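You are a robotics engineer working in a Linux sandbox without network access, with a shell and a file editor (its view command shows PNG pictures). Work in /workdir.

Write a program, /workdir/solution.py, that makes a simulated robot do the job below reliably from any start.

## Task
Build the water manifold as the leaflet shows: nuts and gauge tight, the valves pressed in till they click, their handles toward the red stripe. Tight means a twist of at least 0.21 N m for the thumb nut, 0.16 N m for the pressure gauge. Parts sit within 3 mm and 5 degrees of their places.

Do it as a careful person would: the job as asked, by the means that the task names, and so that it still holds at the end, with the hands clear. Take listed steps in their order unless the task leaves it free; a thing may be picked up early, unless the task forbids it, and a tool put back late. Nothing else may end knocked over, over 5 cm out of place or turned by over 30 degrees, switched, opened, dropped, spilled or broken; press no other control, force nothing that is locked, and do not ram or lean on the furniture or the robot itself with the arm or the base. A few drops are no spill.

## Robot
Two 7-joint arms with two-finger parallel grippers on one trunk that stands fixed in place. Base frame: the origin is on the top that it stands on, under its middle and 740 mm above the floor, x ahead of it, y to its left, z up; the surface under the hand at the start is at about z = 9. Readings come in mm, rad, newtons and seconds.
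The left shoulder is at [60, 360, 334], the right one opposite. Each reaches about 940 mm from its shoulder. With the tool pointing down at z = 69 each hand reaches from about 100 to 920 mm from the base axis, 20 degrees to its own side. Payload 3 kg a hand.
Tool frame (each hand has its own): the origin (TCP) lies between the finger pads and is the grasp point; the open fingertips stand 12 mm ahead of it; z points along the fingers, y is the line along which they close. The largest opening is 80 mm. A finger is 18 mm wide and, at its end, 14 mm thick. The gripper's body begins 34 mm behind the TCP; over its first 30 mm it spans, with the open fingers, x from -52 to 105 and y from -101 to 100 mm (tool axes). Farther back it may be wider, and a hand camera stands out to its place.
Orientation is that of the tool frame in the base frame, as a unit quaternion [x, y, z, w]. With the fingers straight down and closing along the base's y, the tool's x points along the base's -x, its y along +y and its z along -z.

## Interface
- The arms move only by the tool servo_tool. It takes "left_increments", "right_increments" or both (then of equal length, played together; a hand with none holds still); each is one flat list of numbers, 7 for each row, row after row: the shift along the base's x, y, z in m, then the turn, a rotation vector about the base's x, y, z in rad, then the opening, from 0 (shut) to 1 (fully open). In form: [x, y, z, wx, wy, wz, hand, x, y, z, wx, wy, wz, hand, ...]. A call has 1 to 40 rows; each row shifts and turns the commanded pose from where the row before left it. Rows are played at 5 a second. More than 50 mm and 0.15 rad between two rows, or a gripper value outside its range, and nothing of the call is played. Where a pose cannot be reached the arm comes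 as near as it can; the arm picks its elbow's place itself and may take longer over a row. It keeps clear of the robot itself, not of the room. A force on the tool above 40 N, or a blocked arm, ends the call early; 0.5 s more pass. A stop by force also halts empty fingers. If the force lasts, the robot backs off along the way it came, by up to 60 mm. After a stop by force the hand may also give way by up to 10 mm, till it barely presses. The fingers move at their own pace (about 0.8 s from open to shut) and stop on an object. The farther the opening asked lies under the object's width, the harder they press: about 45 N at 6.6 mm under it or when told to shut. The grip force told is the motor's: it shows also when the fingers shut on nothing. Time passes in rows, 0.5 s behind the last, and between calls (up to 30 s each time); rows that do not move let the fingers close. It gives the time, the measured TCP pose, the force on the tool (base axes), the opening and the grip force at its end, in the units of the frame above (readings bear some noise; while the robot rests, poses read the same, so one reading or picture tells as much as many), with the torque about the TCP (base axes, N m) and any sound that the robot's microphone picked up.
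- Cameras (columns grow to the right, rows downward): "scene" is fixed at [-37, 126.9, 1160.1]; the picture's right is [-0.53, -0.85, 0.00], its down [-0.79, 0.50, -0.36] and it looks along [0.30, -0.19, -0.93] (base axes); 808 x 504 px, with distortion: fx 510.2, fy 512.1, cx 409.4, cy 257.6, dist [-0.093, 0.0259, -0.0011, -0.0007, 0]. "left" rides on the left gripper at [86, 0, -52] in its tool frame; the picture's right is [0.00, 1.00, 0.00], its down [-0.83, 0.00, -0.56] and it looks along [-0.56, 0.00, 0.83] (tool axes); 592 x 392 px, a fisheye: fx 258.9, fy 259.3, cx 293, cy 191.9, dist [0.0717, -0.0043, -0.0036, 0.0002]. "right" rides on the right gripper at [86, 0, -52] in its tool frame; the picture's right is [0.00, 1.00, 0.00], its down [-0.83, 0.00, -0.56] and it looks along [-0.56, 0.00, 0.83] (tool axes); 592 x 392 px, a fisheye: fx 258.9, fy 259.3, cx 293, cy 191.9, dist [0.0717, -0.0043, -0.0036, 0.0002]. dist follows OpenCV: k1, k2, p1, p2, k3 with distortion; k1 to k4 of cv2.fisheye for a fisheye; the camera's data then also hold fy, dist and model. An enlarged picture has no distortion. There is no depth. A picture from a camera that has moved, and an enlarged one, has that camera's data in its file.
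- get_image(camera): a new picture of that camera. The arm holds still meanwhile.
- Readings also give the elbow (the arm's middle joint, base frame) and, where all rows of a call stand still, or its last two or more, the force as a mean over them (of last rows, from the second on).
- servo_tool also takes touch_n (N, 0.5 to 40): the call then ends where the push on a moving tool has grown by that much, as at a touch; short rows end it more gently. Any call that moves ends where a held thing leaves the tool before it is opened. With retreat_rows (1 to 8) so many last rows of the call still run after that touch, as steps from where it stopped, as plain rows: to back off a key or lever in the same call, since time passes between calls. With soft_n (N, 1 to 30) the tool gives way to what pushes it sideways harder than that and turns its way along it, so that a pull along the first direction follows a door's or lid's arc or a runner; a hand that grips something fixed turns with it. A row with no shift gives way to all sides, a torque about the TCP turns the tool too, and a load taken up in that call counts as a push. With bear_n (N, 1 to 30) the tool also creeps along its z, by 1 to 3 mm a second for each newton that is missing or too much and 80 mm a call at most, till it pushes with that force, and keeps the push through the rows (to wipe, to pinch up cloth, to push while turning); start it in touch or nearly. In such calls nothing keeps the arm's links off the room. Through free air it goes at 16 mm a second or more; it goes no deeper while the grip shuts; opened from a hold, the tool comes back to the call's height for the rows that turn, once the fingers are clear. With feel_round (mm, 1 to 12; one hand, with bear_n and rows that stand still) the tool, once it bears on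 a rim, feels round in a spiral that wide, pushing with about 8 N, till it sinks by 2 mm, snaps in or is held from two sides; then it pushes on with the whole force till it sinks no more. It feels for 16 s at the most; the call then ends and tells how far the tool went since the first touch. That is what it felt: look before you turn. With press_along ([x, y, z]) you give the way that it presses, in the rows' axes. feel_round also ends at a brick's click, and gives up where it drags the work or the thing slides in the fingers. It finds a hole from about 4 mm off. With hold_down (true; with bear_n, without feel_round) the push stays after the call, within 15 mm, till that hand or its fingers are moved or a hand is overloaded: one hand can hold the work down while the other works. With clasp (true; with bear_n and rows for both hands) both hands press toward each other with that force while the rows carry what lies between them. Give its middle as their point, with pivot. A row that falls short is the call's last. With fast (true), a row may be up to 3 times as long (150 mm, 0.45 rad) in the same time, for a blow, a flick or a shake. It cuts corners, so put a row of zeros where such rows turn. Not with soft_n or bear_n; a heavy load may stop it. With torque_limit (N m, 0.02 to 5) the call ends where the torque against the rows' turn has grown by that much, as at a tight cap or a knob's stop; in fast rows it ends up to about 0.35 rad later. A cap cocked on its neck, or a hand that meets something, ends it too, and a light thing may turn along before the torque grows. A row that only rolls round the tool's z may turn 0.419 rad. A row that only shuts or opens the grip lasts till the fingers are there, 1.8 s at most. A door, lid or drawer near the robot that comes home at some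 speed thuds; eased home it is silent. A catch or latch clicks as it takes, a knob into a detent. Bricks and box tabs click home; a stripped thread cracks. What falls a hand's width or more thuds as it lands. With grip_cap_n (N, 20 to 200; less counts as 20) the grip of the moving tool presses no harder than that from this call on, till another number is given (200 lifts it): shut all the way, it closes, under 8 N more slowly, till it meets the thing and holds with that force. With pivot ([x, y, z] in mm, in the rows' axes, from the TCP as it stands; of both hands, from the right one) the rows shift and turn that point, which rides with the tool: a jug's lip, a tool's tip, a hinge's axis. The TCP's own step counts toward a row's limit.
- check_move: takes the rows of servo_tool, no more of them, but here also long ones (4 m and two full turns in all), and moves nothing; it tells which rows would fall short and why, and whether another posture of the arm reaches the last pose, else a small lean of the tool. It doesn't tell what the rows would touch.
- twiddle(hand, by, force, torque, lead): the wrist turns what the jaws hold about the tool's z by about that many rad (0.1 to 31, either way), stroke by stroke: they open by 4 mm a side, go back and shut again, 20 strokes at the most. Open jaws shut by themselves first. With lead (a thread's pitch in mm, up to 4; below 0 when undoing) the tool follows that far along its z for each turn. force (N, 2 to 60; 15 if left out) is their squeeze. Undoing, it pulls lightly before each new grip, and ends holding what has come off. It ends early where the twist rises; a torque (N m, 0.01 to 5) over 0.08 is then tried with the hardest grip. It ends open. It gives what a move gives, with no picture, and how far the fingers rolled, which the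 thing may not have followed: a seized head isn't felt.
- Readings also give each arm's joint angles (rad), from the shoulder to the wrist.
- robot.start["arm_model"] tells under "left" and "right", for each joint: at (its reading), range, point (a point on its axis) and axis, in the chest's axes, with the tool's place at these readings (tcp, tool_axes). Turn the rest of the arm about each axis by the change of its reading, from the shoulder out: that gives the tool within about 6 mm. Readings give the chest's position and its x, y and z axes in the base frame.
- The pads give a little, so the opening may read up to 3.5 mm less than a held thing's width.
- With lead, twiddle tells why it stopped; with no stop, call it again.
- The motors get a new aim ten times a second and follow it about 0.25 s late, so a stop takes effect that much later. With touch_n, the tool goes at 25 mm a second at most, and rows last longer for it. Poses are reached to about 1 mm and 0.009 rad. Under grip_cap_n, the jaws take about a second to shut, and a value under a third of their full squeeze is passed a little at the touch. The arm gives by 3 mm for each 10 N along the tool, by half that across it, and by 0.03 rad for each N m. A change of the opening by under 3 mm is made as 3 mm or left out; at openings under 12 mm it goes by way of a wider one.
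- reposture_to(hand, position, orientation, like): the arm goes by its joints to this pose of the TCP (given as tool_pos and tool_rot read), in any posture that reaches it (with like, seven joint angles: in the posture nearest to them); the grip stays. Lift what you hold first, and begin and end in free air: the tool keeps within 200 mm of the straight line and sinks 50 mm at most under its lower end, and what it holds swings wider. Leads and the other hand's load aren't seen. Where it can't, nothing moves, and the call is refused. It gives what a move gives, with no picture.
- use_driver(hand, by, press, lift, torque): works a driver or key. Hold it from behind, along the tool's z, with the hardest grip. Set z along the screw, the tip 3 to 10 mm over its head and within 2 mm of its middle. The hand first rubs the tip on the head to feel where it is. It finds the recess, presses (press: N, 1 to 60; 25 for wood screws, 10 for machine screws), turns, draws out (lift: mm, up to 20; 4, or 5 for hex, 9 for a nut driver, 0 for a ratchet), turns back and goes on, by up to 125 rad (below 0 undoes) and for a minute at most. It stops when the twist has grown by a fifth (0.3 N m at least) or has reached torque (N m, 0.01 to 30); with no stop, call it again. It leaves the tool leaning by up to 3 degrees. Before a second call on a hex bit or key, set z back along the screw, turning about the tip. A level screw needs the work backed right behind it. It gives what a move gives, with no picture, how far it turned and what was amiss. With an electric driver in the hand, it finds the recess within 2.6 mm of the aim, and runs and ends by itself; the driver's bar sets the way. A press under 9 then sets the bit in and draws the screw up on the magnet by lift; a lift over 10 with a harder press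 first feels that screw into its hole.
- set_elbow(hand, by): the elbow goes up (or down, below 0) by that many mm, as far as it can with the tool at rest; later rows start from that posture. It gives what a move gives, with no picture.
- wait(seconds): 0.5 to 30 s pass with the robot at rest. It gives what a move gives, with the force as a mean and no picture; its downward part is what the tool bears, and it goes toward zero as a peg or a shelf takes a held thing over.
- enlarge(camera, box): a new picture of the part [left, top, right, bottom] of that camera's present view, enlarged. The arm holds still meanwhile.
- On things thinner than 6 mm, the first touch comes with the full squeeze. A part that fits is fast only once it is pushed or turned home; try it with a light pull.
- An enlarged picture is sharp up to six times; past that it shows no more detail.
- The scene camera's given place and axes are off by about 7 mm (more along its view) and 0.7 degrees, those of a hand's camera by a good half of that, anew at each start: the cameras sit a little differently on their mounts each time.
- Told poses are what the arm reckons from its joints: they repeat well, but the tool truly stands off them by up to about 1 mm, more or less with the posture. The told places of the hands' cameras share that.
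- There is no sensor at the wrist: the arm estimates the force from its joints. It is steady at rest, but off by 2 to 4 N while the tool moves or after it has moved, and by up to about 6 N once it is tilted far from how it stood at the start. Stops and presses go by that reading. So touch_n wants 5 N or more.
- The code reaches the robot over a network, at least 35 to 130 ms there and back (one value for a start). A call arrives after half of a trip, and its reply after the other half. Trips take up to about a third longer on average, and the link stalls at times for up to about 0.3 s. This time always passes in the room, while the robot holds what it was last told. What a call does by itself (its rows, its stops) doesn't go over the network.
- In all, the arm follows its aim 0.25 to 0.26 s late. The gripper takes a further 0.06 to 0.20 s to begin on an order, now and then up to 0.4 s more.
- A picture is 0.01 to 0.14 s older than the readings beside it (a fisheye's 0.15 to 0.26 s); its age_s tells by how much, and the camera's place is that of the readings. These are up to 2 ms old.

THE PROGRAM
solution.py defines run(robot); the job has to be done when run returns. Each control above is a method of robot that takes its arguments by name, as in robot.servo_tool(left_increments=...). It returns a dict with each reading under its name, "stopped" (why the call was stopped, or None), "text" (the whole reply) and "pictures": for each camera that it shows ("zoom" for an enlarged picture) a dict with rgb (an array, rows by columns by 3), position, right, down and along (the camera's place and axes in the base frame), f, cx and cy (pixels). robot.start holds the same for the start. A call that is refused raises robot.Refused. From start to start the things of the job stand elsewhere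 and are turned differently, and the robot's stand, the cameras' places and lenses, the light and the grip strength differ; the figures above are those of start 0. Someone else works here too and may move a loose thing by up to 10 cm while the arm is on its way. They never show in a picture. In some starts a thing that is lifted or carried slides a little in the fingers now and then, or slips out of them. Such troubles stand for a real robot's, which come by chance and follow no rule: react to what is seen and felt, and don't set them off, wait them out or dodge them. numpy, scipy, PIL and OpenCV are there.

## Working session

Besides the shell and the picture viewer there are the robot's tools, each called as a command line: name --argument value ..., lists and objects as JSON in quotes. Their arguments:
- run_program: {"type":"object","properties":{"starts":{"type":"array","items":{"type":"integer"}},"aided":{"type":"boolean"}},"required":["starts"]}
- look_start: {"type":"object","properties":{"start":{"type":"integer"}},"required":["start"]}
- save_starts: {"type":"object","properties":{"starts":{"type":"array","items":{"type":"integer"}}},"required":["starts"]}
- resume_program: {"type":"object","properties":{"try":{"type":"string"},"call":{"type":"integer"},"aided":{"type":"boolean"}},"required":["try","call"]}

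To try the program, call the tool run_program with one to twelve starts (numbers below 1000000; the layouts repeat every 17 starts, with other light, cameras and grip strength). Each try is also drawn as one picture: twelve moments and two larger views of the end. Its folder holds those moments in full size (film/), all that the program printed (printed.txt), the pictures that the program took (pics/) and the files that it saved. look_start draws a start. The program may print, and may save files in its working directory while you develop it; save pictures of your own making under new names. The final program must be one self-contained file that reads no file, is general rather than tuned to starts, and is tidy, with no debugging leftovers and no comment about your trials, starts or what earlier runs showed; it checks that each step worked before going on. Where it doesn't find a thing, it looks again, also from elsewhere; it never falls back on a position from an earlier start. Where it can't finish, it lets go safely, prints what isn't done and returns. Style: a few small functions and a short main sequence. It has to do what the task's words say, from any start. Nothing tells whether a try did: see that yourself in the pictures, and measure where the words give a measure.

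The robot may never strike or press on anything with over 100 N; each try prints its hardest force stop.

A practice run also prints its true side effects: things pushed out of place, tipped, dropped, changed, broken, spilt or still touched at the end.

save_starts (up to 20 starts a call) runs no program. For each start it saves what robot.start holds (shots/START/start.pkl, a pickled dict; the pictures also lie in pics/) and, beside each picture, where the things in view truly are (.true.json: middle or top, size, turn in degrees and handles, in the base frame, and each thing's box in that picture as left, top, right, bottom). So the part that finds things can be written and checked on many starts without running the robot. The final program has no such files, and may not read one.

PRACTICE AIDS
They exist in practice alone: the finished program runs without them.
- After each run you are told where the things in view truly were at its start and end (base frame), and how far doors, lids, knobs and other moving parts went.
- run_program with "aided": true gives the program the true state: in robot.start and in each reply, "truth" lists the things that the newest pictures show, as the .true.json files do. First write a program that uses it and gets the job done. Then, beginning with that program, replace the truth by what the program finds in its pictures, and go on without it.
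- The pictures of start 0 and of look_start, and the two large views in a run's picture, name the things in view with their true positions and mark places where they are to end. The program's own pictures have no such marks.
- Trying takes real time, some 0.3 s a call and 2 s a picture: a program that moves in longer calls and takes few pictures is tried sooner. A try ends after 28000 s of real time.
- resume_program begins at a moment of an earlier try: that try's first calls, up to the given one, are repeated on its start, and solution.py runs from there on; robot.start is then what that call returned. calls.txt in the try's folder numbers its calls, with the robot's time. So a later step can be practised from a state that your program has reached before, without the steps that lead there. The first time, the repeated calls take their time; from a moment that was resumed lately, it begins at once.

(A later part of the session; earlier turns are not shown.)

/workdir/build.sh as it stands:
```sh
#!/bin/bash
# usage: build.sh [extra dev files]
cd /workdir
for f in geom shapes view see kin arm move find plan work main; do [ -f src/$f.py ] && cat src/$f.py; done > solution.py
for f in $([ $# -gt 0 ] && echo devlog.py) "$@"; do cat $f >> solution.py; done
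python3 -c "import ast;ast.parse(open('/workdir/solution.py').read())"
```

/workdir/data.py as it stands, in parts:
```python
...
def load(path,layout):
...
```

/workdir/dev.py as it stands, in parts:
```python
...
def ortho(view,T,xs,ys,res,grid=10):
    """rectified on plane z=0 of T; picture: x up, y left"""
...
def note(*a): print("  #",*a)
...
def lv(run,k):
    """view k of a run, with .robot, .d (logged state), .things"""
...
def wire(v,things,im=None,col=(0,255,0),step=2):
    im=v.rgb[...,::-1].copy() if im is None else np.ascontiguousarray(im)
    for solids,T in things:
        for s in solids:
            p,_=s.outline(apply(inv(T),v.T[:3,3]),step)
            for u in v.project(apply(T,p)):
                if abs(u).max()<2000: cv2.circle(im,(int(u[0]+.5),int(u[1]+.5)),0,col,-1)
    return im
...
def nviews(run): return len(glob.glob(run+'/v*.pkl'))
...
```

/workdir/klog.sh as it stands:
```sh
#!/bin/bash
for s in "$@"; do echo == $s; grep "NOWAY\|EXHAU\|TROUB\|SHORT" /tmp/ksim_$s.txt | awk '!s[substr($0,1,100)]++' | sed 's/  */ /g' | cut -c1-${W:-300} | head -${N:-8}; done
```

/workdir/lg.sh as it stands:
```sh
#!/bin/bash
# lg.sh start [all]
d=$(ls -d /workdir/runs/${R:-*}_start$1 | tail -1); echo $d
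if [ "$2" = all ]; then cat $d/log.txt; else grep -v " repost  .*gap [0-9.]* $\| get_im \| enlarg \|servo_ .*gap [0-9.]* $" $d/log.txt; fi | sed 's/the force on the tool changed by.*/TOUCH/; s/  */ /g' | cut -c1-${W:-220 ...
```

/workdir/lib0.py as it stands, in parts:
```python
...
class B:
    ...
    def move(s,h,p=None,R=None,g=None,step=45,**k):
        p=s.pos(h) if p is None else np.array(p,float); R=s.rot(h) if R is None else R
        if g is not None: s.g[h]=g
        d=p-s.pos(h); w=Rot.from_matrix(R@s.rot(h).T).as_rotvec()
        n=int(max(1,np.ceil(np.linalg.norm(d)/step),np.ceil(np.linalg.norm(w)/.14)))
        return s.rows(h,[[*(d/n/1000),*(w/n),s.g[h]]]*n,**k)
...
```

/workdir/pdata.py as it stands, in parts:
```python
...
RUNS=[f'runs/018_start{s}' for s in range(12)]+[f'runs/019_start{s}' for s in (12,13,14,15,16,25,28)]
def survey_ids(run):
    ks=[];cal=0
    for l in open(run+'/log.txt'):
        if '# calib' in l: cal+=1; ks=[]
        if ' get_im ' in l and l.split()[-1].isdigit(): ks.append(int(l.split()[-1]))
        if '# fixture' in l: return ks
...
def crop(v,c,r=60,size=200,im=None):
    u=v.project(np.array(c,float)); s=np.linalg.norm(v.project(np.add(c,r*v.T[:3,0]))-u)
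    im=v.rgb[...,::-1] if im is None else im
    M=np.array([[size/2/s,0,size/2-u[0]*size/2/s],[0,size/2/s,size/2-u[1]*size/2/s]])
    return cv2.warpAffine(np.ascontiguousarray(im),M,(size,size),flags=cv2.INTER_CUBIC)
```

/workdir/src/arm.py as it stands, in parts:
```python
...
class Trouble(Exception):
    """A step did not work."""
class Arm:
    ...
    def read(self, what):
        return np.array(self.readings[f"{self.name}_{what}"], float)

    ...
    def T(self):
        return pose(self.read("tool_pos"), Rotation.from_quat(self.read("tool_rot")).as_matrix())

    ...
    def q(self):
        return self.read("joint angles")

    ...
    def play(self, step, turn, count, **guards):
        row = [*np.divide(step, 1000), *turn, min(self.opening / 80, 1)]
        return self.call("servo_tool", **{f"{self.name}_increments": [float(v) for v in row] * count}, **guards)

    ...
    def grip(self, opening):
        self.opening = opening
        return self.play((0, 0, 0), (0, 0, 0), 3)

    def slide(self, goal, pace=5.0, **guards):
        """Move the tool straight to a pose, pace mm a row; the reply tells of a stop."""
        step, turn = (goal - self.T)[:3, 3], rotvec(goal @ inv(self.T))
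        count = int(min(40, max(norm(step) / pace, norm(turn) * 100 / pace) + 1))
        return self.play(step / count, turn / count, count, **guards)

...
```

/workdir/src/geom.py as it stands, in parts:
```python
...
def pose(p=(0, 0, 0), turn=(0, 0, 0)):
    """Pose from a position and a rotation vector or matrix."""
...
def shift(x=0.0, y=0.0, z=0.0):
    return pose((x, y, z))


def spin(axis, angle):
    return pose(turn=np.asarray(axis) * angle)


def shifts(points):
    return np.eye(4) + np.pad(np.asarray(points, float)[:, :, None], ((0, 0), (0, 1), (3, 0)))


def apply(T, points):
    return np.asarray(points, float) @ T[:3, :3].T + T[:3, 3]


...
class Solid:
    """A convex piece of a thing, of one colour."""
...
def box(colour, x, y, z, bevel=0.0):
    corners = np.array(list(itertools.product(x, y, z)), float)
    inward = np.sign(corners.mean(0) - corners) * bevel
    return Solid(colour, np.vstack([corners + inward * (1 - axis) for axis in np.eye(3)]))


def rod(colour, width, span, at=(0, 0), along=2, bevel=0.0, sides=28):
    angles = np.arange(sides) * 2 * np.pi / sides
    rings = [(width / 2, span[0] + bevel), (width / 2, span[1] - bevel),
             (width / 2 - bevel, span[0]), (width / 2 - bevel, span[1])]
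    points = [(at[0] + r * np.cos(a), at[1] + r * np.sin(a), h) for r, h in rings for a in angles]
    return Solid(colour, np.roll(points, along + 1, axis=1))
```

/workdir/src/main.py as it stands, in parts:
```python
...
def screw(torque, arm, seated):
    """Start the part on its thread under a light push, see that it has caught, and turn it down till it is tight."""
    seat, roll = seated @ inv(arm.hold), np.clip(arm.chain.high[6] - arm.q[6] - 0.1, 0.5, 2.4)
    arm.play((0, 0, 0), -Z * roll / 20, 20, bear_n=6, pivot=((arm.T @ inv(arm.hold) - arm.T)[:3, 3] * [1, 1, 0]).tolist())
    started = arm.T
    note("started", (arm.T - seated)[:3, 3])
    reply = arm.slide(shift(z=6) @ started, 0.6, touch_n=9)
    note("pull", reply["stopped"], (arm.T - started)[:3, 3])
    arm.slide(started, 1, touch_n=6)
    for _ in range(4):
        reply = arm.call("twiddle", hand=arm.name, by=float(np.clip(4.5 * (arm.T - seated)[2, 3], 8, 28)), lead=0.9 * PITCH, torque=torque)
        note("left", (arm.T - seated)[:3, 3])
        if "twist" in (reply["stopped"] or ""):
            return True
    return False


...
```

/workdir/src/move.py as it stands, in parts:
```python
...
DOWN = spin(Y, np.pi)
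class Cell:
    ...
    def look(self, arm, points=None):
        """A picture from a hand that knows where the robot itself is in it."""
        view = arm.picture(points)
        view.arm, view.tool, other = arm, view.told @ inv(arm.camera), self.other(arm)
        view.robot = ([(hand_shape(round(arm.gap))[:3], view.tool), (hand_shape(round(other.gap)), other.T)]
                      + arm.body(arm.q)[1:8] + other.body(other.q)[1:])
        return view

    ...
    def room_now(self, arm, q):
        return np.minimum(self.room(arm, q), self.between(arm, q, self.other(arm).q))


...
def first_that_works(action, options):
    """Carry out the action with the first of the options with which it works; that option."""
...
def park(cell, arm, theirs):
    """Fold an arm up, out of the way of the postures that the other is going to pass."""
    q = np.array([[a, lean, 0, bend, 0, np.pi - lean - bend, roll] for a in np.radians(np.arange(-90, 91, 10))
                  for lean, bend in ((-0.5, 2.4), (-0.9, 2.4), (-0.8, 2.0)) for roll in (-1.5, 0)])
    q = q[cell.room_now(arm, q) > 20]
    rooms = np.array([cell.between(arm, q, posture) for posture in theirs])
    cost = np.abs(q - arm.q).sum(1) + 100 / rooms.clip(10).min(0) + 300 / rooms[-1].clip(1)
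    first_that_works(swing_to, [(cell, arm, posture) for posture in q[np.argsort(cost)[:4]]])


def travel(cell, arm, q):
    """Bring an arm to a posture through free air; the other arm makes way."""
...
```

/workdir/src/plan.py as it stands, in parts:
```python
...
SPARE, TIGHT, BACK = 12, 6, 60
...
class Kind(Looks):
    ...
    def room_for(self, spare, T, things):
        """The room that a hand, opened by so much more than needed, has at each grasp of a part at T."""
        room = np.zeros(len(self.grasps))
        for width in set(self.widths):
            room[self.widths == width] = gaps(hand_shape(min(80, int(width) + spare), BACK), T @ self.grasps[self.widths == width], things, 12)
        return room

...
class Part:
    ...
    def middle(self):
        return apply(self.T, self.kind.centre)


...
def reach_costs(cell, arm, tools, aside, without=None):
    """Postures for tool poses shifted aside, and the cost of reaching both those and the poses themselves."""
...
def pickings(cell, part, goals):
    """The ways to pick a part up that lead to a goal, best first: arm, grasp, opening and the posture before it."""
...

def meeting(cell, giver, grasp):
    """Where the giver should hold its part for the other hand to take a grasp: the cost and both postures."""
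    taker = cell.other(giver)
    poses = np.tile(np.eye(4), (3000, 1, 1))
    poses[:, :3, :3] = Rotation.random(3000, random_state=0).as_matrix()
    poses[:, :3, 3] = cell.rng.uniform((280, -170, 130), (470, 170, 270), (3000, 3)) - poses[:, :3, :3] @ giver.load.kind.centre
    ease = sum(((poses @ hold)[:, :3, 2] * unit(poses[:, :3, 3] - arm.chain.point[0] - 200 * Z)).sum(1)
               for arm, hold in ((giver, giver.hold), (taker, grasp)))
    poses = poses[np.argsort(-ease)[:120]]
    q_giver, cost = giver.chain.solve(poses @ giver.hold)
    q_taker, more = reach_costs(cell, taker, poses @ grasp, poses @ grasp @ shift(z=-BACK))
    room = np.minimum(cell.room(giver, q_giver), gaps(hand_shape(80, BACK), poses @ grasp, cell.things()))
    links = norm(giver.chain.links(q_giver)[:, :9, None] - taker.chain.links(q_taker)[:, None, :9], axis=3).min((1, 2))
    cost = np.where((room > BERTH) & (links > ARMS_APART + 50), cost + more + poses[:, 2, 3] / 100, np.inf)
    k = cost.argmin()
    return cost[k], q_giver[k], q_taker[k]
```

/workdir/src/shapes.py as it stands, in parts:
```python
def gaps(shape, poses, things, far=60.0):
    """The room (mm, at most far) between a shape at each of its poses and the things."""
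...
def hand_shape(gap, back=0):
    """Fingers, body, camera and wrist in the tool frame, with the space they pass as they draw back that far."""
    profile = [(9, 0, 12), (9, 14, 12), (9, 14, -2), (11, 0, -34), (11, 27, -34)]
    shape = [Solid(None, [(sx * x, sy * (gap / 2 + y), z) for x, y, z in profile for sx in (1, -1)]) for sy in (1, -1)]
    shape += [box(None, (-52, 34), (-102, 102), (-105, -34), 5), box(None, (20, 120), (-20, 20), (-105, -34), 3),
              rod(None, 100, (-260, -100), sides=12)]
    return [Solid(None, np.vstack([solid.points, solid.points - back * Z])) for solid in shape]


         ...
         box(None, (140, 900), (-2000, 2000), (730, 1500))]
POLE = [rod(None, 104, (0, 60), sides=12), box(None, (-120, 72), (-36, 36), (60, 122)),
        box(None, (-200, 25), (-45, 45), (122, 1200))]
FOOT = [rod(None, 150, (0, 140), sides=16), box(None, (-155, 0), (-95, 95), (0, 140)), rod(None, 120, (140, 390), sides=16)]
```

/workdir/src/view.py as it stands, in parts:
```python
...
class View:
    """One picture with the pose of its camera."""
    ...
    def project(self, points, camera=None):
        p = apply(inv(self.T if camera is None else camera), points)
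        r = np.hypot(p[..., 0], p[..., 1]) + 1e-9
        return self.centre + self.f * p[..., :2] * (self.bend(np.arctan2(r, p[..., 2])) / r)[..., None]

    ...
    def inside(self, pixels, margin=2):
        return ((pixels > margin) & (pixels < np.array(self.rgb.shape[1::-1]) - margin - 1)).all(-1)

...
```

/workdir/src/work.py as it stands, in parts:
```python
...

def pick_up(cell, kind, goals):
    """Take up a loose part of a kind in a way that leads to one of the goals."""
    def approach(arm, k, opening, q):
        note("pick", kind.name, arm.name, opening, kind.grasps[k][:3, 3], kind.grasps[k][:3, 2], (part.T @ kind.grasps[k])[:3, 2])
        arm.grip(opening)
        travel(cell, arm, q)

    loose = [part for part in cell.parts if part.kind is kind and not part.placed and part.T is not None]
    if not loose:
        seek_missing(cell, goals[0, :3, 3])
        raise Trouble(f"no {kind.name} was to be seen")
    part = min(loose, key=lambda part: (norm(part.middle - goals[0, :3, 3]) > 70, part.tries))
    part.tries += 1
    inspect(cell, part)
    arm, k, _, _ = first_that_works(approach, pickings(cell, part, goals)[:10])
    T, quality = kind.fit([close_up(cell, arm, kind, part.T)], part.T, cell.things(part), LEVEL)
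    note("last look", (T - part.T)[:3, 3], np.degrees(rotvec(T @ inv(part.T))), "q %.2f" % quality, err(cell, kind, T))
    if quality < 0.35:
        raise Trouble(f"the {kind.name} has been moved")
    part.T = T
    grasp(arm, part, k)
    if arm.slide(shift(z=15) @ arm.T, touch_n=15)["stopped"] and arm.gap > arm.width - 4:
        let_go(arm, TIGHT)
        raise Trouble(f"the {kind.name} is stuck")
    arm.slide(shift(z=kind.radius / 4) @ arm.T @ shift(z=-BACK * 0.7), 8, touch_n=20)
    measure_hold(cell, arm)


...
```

```bash
cd /workdir && export OMP_NUM_THREADS=1 OPENBLAS_NUM_THREADS=1 && R=021 ./lg.sh 0 | grep -v TRUTH | head -40; cat > /tmp/a.py <<'E'
import sys; sys.path.insert(0,'/workdir')
from pdata import *
run='runs/021_start0'; ims=[]
for k in (1,3,5,7):
    v=lv(run,k); H=[t for t in v.robot if len(t[0])==5][0][1]; e=apply(inv(H),v.T[:3,3]); print(k,e,v.rgb.shape)
    ax=np.abs(e+[0,0,60]).argmax()
    # plane through hand centre facing the camera
    if ax==0: T=H@pose((0,0,0),np.array([[0,0,-1],[0,1,0],[1,0,0]]).T); xs,ys=(-20,200),(-130,130)
    if ax==1: T=H@pose((0,0,0),np.array([[0,0,-1],[1,0,0],[0,-1,0]]).T); xs,ys=(-20,200),(-130,130)
    if ax==2: T=H@pose((0,0,-50)); xs,ys=(-100,120),(-130,130)
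    ims.append(ortho(v,T,xs,ys,.4,20))
cv2.imwrite('/tmp/o.png',np.vstack([np.hstack(ims[:2]),np.hstack(ims[2:])]))
E
python3 /tmp/a.py
```

```text
/workdir/runs/021_start0
 # a [0.14]
 # 0.3127218917374581
 # b [0.06]
 # 0.3127218917374581
 # c [0.65]
 # 0.3127218917374581
 # d [1.18]
 # 0.3127218917374581
 # bar [374.49 257.05 29.52] [50. 0. 0.] 1.3523887463473283
25 37s/42 L servo_ {'touch_n': 6} d=[ -0.21 -0.35 -53.78] [374.5 257.1 58.3] F [-1.4 -2. 1.7] gap 0.0 stopped in row 13 (left hand): TOUCH
 # valve [ 581.29 -312.89 23.96] [ 35.36 -35.36 0. ] 0.283018648664571
36 56s/66 R servo_ {'touch_n': 6} d=[ 0.09 -0.09 -54.44] [ 581.6 -312.5 37.3] F [ 1.1 -0.1 2.4] gap 0.0 stopped in row 19 (right hand): TOUCH
 # strap [374.45 431.48 17. ] [50. 0. 0.] 1.4167333025453461
46 74s/86 L servo_ {'touch_n': 6} d=[ -0.25 0.48 -54.1 ] [374.8 431.5 29.3] F [-6.9 -4.2 19.5] gap 0.0 stopped in row 19 (left hand): TOUCH
 # gauge [541.13 -69.29 41.81] [-35.36 -35.36 0. ] 0.2717481044221509
58 93s/110 R servo_ {'touch_n': 6} d=[ 0.03 -0.19 -53.69] [542. -68.9 54.2] F [1.5 3.2 2.4] gap 0.0 stopped in row 18 (right hand): TOUCH
 # nut [ 475.52 -391.16 38.82] [50. 0. 0.] 0.28937875941130387
68 110s/130 R servo_ {'touch_n': 6} d=[ -0.28 -0.26 -53.98] [ 476.4 -390.5 51.4] F [0.2 1.5 0.4] gap 0.0 stopped in row 18 (right hand): TOUCH
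1 [ -1.36 290.76 -60.23] (592, 592, 3)
3 [-290.83   -0.11  -60.78] (592, 592, 3)
5 [290.56   1.94 -59.99] (592, 592, 3)
7 [ -0.59  -0.38 231.12] (592, 592, 3)
```

View /tmp/o.png

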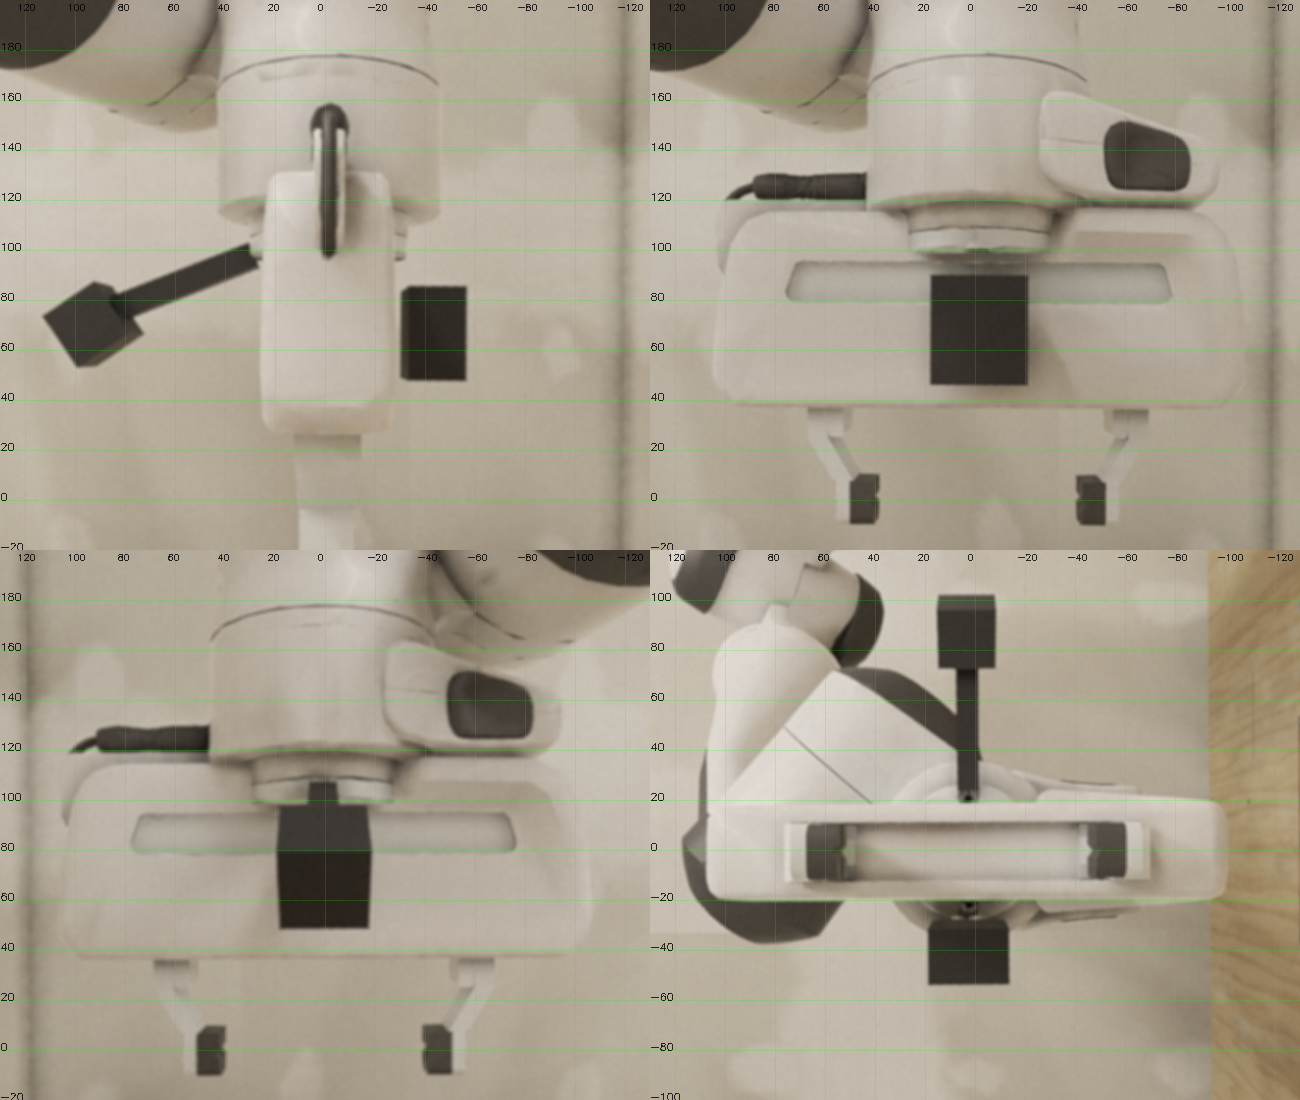

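```bash
cd /workdir && export OMP_NUM_THREADS=1 OPENBLAS_NUM_THREADS=1 && python3 - <<'E'
s=open('src/shapes.py').read()
old=s[s.index("    profile = [(9, 0, 12)"):s.index("    return [Solid(None, np.vstack([solid.points, solid.points - back")]
new='''    profile = [(9, 0, 12), (9, 14, 12), (9, 14, -2), (11, 0, -34), (11, 27, -34)]
    shape = [Solid(None, [(sx * x, sy * (gap / 2 + y), z) for x, y, z in profile for sx in (1, -1)]) for sy in (1, -1)]
    shape += [mirrored([(17, 98, -34), (21, 102, -42), (24, 102, -160), (44, 20, -160)], (1, -1)),
              mirrored([(20, 15, -104), (70, 15, -62), (92, 15, -48), (103, 15, -48), (114, 15, -72), (94, 15, -90)]),
              box(None, (-53, -20), (-19, 19), (-100, -45), 1), rod(None, 100, (-260, -108), sides=12)]
'''
s=s.replace(old,new)
s=s.replace('''FOOT = [rod(None, 150, (0, 140), sides=16), box(None, (-155, 0), (-95, 95), (0, 140)), rod(None, 120, (140, 390), sides=16)]''',
'''FOOT = [Solid(None, np.vstack([rod(None, 148, (0, 20), sides=16).points, rod(None, 120, (20, 140), sides=16).points])),
        mirrored([(-155, 70, 0), (-155, 70, 90), (-15, 96, 0), (-15, 96, 25), (-60, 96, 25), (0, 60, 140)]),
        rod(None, 120, (140, 390), sides=16)]''')
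open('src/shapes.py','w').write(s)
s=open('src/geom.py').read()
s=s.replace('''def rod(colour''','''def mirrored(points, sides=(1,)):
    """A plain solid from its corners on the +y side."""
    return Solid(None, [(sx * x, sy * y, z) for x, y, z in points for sx in sides for sy in (1, -1)])


def rod(colour''')
open('src/geom.py','w').write(s)
s=open('src/move.py').read()
s=s.replace("hand_shape(round(arm.gap))[:3]","hand_shape(round(arm.gap))[:3]")
open('src/move.py','w').write(s)
E
cat > /tmp/a.py <<'E'
import sys; sys.path.insert(0,'/workdir')
from pdata import *
ims=[]
run='runs/021_start0'
for k in (1,3,7):
    v=lv(run,k); t=[t for t in v.robot if len(t[0])==6][0]
    ims.append(cv2.resize(wire(v,[t],step=2),(380,380),interpolation=cv2.INTER_AREA))
ims.append(ims[0]*0)
for target,idx in (((60,-360,60),3),((0,0,80),1)):
    C=[]
    for run in RUNS[:12]:
        for k in survey_ids(run)+list(range(30,min(60,nviews(run)))):
            d=pickle.load(open(f'{run}/v{k:03d}.pkl','rb'))
            if d['pic'].get('model')!='fisheye': continue
            v=View(d['pic'],d['mount']); c=np.array(target,float)
            if v.inside(v.project(c),60) and (c-v.T[:3,3])@v.T[:3,2]>0: C.append((np.linalg.norm(c-v.T[:3,3])+v.T[2,3],run,k))
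    C.sort()
    for _,run,k in C[:16:4]:
        v=lv(run,k); ims.append(crop(v,target,160,380,wire(v,[v.fixed[idx]],step=4)))
cv2.imwrite('/tmp/o.png',np.vstack([np.hstack(ims[i:i+4]) for i in range(0,len(ims),4)]))
E
python3 /tmp/a.py
```

```text
Traceback (most recent call last):
  File "/tmp/a.py", line 20, in <module>
    cv2.imwrite('/tmp/o.png',np.vstack([np.hstack(ims[i:i+4]) for i in range(0,len(ims),4)]))
                             ~~~~~~~~~^^^^^^^^^^^^^^^^^^^^^^^^^^^^^^^^^^^^^^^^^^^^^^^^^^^^^^
ValueError: all the input array dimensions except for the concatenation axis must match exactly, but along dimension 1, the array at index 0 has size 1520 and the array at index 2 has size 760
```

```bash
cd /workdir && export OMP_NUM_THREADS=1 OPENBLAS_NUM_THREADS=1 && sed -i 's/C\[:16:4\]/[C[i*min(len(C),16)\/\/4] for i in range(4)]/' /tmp/a.py && python3 /tmp/a.py
```

```text
(no output)
```

View /tmp/o.png

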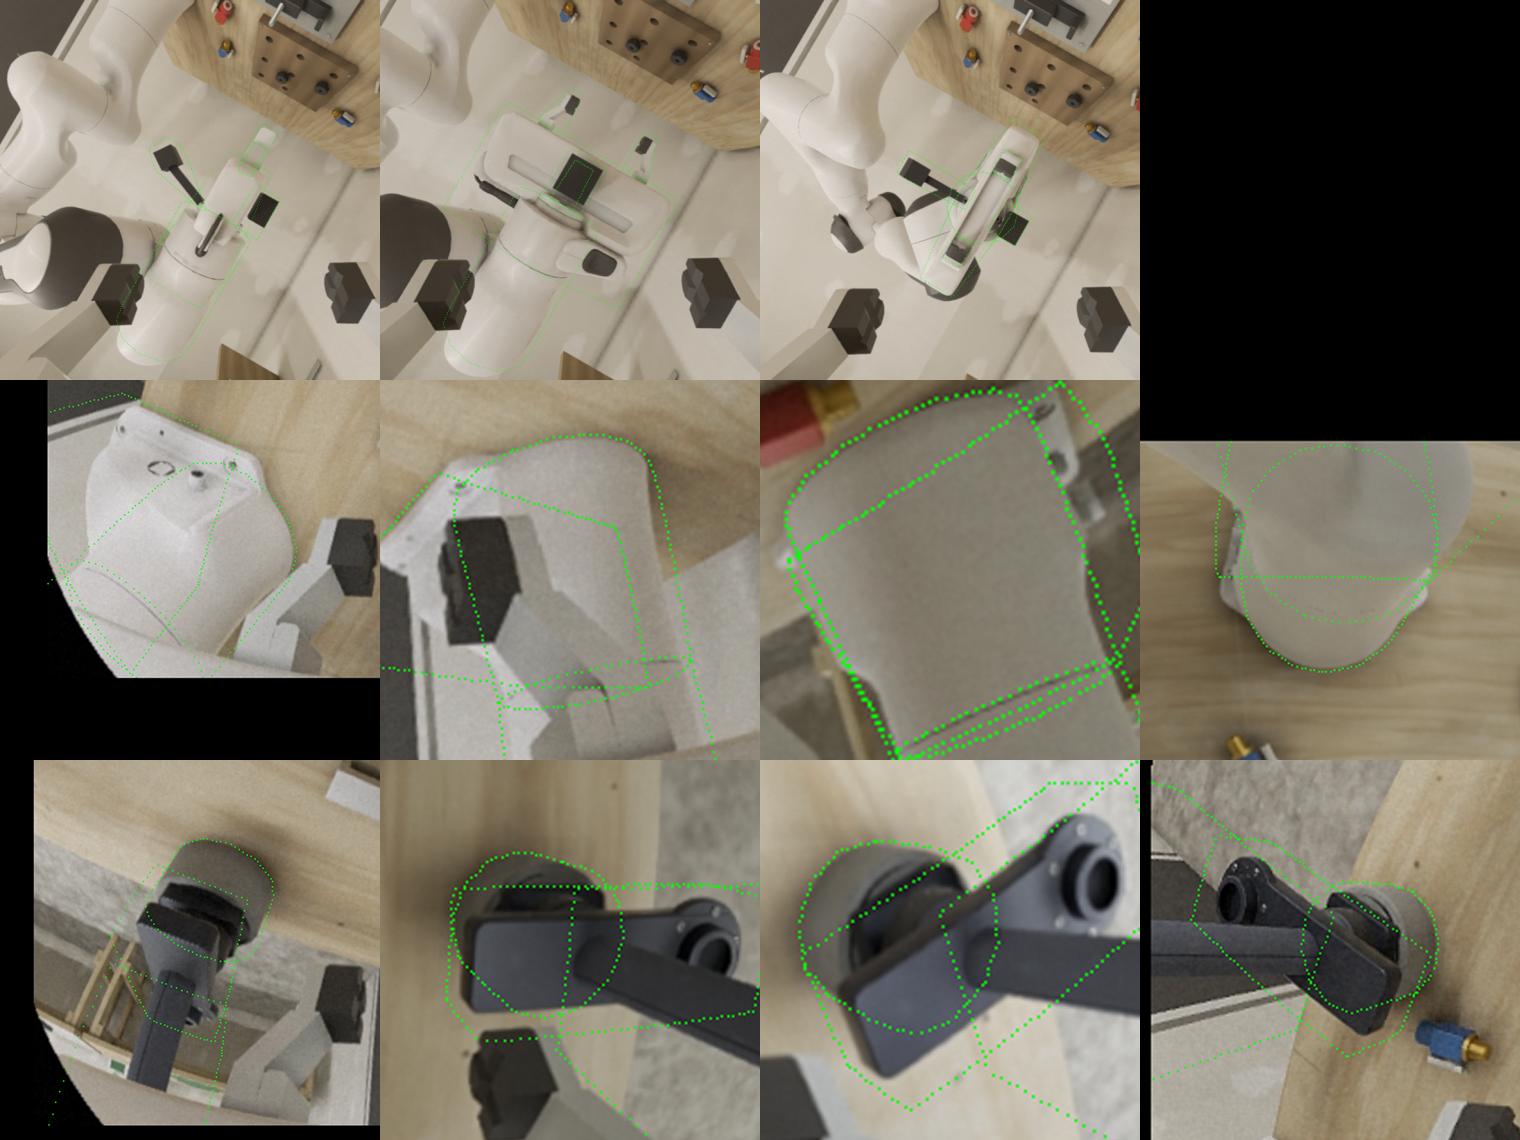

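```bash
cd /workdir && export OMP_NUM_THREADS=1 OPENBLAS_NUM_THREADS=1 && python3 - <<'E'
s=open('src/shapes.py').read()
s=s.replace('''POLE = [rod(None, 104, (0, 60), sides=12), box(None, (-120, 72), (-36, 36), (60, 122)),''','''POLE = [rod(None, 104, (0, 90), sides=12), box(None, (-120, 72), (-36, 36), (90, 122)),''')
open('src/shapes.py','w').write(s)
s=open('src/plan.py').read()
s=s.replace('''def meeting(cell''','''def draggings(cell, part):
    """The ways to slide a part to where more grasps reach it, best first: arm, shift and the posture over the part."""
    kind, things, options = part.kind, cell.things(part), []
    top = apply(part.T, kind.heart) * [1, 1, 0] + Z * apply(part.T, kind.corners)[:, 2].max()
    tools = np.array([pose(top) @ spin(Z, yaw) @ pose(turn=lean) @ DOWN @ shift(z=-12) for yaw in np.radians(np.arange(0, 360, 30))
                      for lean in np.array([0 * X, X, -X, Y, -Y]) * 0.3])
    starts = [(arm, *reach_costs(cell, arm, tools, shift(z=BACK) @ tools, part)) for arm in cell.arms]
    for angle, length in itertools.product(np.radians(np.arange(0, 360, 20)), (40, 90, 180)):
        way = apply(spin(Z, angle), length * X)
        path = shifts(np.linspace(0, way, 10))
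        room = gaps(kind.shape, path @ part.T, things[1:])
        if room.min() > min(room[0] - 0.5, 4) and part.middle[0] + way[0] > 110 and abs(part.middle[1] + way[1] - cell.plate.T[1, 3]) < 700:
            gain = np.sqrt((kind.room_for(SPARE, path[-1] @ part.T, things) > 2).mean()) * 60 - length / 40
            clear = gaps(hand_shape(0, BACK), path[:, None] @ tools, things, 10).reshape(10, -1).min(0)
            for arm, postures, costs in starts:
                costs = np.where(clear > 3, costs + reach_costs(cell, arm, tools, path[-1] @ tools, part)[1] - clear / 3, np.inf)
                options.append((costs.min() + 30 * (1 + tools[costs.argmin(), 2, 2]) - gain, arm, way, postures[costs.argmin()]))
    return [option[1:] for option in sorted(options, key=lambda option: option[0]) if option[0] < 60]


def meeting(cell''')
open('src/plan.py','w').write(s)
s=open('src/work.py').read()
s=s.replace('''def pick_up(cell''','''def drag_clear(cell, part):
    """Slide a part out of a tight spot, with the shut fingertips on top of it."""
    def drag(arm, way, q):
        note("drag", part.kind.name, arm.name, part.middle, way)
        arm.grip(0)
        travel(cell, arm, q)
        arm.slide(shift(z=-BACK - 20) @ arm.T, 3, touch_n=6)
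        arm.play(way / 30, (0, 0, 0), 30, bear_n=7, press_along=[0, 0, -1])
        arm.slide(shift(z=BACK) @ arm.T, 8)
        part.T = pose(way) @ part.T

    first_that_works(drag, draggings(cell, part)[:6])


def pick_up(cell''')
s=s.replace('''    arm, k, _, _ = first_that_works(approach, pickings(cell, part, goals)[:10])
''','''    if part.tries % 3 == 0 or not (options := pickings(cell, part, goals)):
        drag_clear(cell, part)
        raise Trouble(f"the {kind.name} lay in a tight spot")
    arm, k, _, _ = first_that_works(approach, options[:10])
''')
open('src/work.py','w').write(s)
s=open('src/move.py').read()
s=s.replace("q = q[cell.room_now(arm, q) > 20]","q = q[cell.room_now(arm, q) > 10]")
open('src/move.py','w').write(s)
E
time timeout 570 python3 ksim.py 0 8 9 13 6 12 0 2>&1 | cut -c1-900; ./klog.sh 8_0 9_0 6_0 12_0 13_0 0_0; grep drag /tmp/ksim_*_0.txt
```

```text
6 0 79s swings 162 noway 0 ref 0 short 0 ['12:red valve h2 ']
0 0 80s swings 166 noway 0 ref 0 short 0 ['12:red valve h2 ']
9 0 72s swings 167 noway 2 ref 0 short 0 ['2:strap h1 ']
8 0 77s swings 177 noway 0 ref 0 short 0 ['6:gauge h1 ', '10:red valve h2 ']
12 0 65s swings 160 noway 0 ref 0 short 0 ['6:gauge h1 ']
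13 0 123s swings 176 noway 4 ref 0 short 0 ["12:red valve h1 [' tight spot']"]
== 8_0
== 9_0
EXHAUSTED park 0
NOWAY the left arm has no room there travel rooms [19.33 -7.33] from [ 155.78 -144.36 160.38] to [ 206.7 -112.25 158.26] q [ 0.98 0.16 0.25 2.36 0.17 0.71 -2.17] other [ 0.7 -0.5 0. 2.4 0. 1.24 -1.5 ] A: |o |f B: |o |f L9-other2:5
NOWAY the left arm has no room there travel rooms [19.33 -7.42] from [ 155.78 -144.36 160.38] to [ 198.11 -134.03 158.25] q [ 0.9 0.24 0.38 2.25 0.01 0.81 -2.53] other [ 0.7 -0.5 0. 2.4 0. 1.24 -1.5 ] A: |o |f B: |o |f L9-other2:5
== 6_0
== 12_0
EXHAUSTED park 0
== 13_0
NOWAY the right arm has no free way first_that_works rooms [29.21 13.65] from [ 144.44 -128.1 622.49] to [ 249.08 -201.38 622.49] q [ 0.7 -0.8 0. 2. 0. 1.94 0. ] other [1.06 0.55 0.21 1.75 0.26 1.05 0.93] A: |o |f B: |o |f 
NOWAY the right arm has no free way first_that_works rooms [29.21 18.42] from [ 144.44 -128.1 622.49] to [ 218.66 -170.96 622.49] q [ 0.87 -0.8 0. 2. 0. 1.94 0. ] other [1.06 0.55 0.21 1.75 0.26 1.05 0.93] A: |o |f B: |o |f 
EXHAUSTED park 4
EXHAUSTED park 0
TROUBLE 12 the red valve lay in a tight spot
== 0_0
/tmp/ksim_13_0.txt:drag red valve right [151.33 175.11  12.3 ] [-20.   -34.64   0.  ]
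real	4m40.387s
user	8m6.249s
sys	0m4.100s
```

```bash
cd /workdir && export OMP_NUM_THREADS=1 OPENBLAS_NUM_THREADS=1 && python3 - <<'E'
s=open('src/main.py').read()
s=s.replace('''    seat, roll = seated @ inv(arm.hold), np.clip(arm.chain.high[6] - arm.q[6] - 0.1, 0.5, 2.4)
''','''    ahead = np.array([arm.chain.low[6], arm.chain.high[6]]) - arm.q[6]
    roll = np.clip((ahead * (arm.chain.axis[6] @ arm.chain.tool[:3, 2])).max() - 0.1, 0.5, 2.4)
''')
open('src/main.py','w').write(s)
E
./build.sh none.py && cp -r src bak/src_c; (nohup sh -c 'python3 ksim.py 1 > /tmp/ks1.txt 2>&1; python3 ksim.py 0 > /tmp/ks0.txt 2>&1' >/dev/null 2>&1 &)
```

```text
(no output)
```

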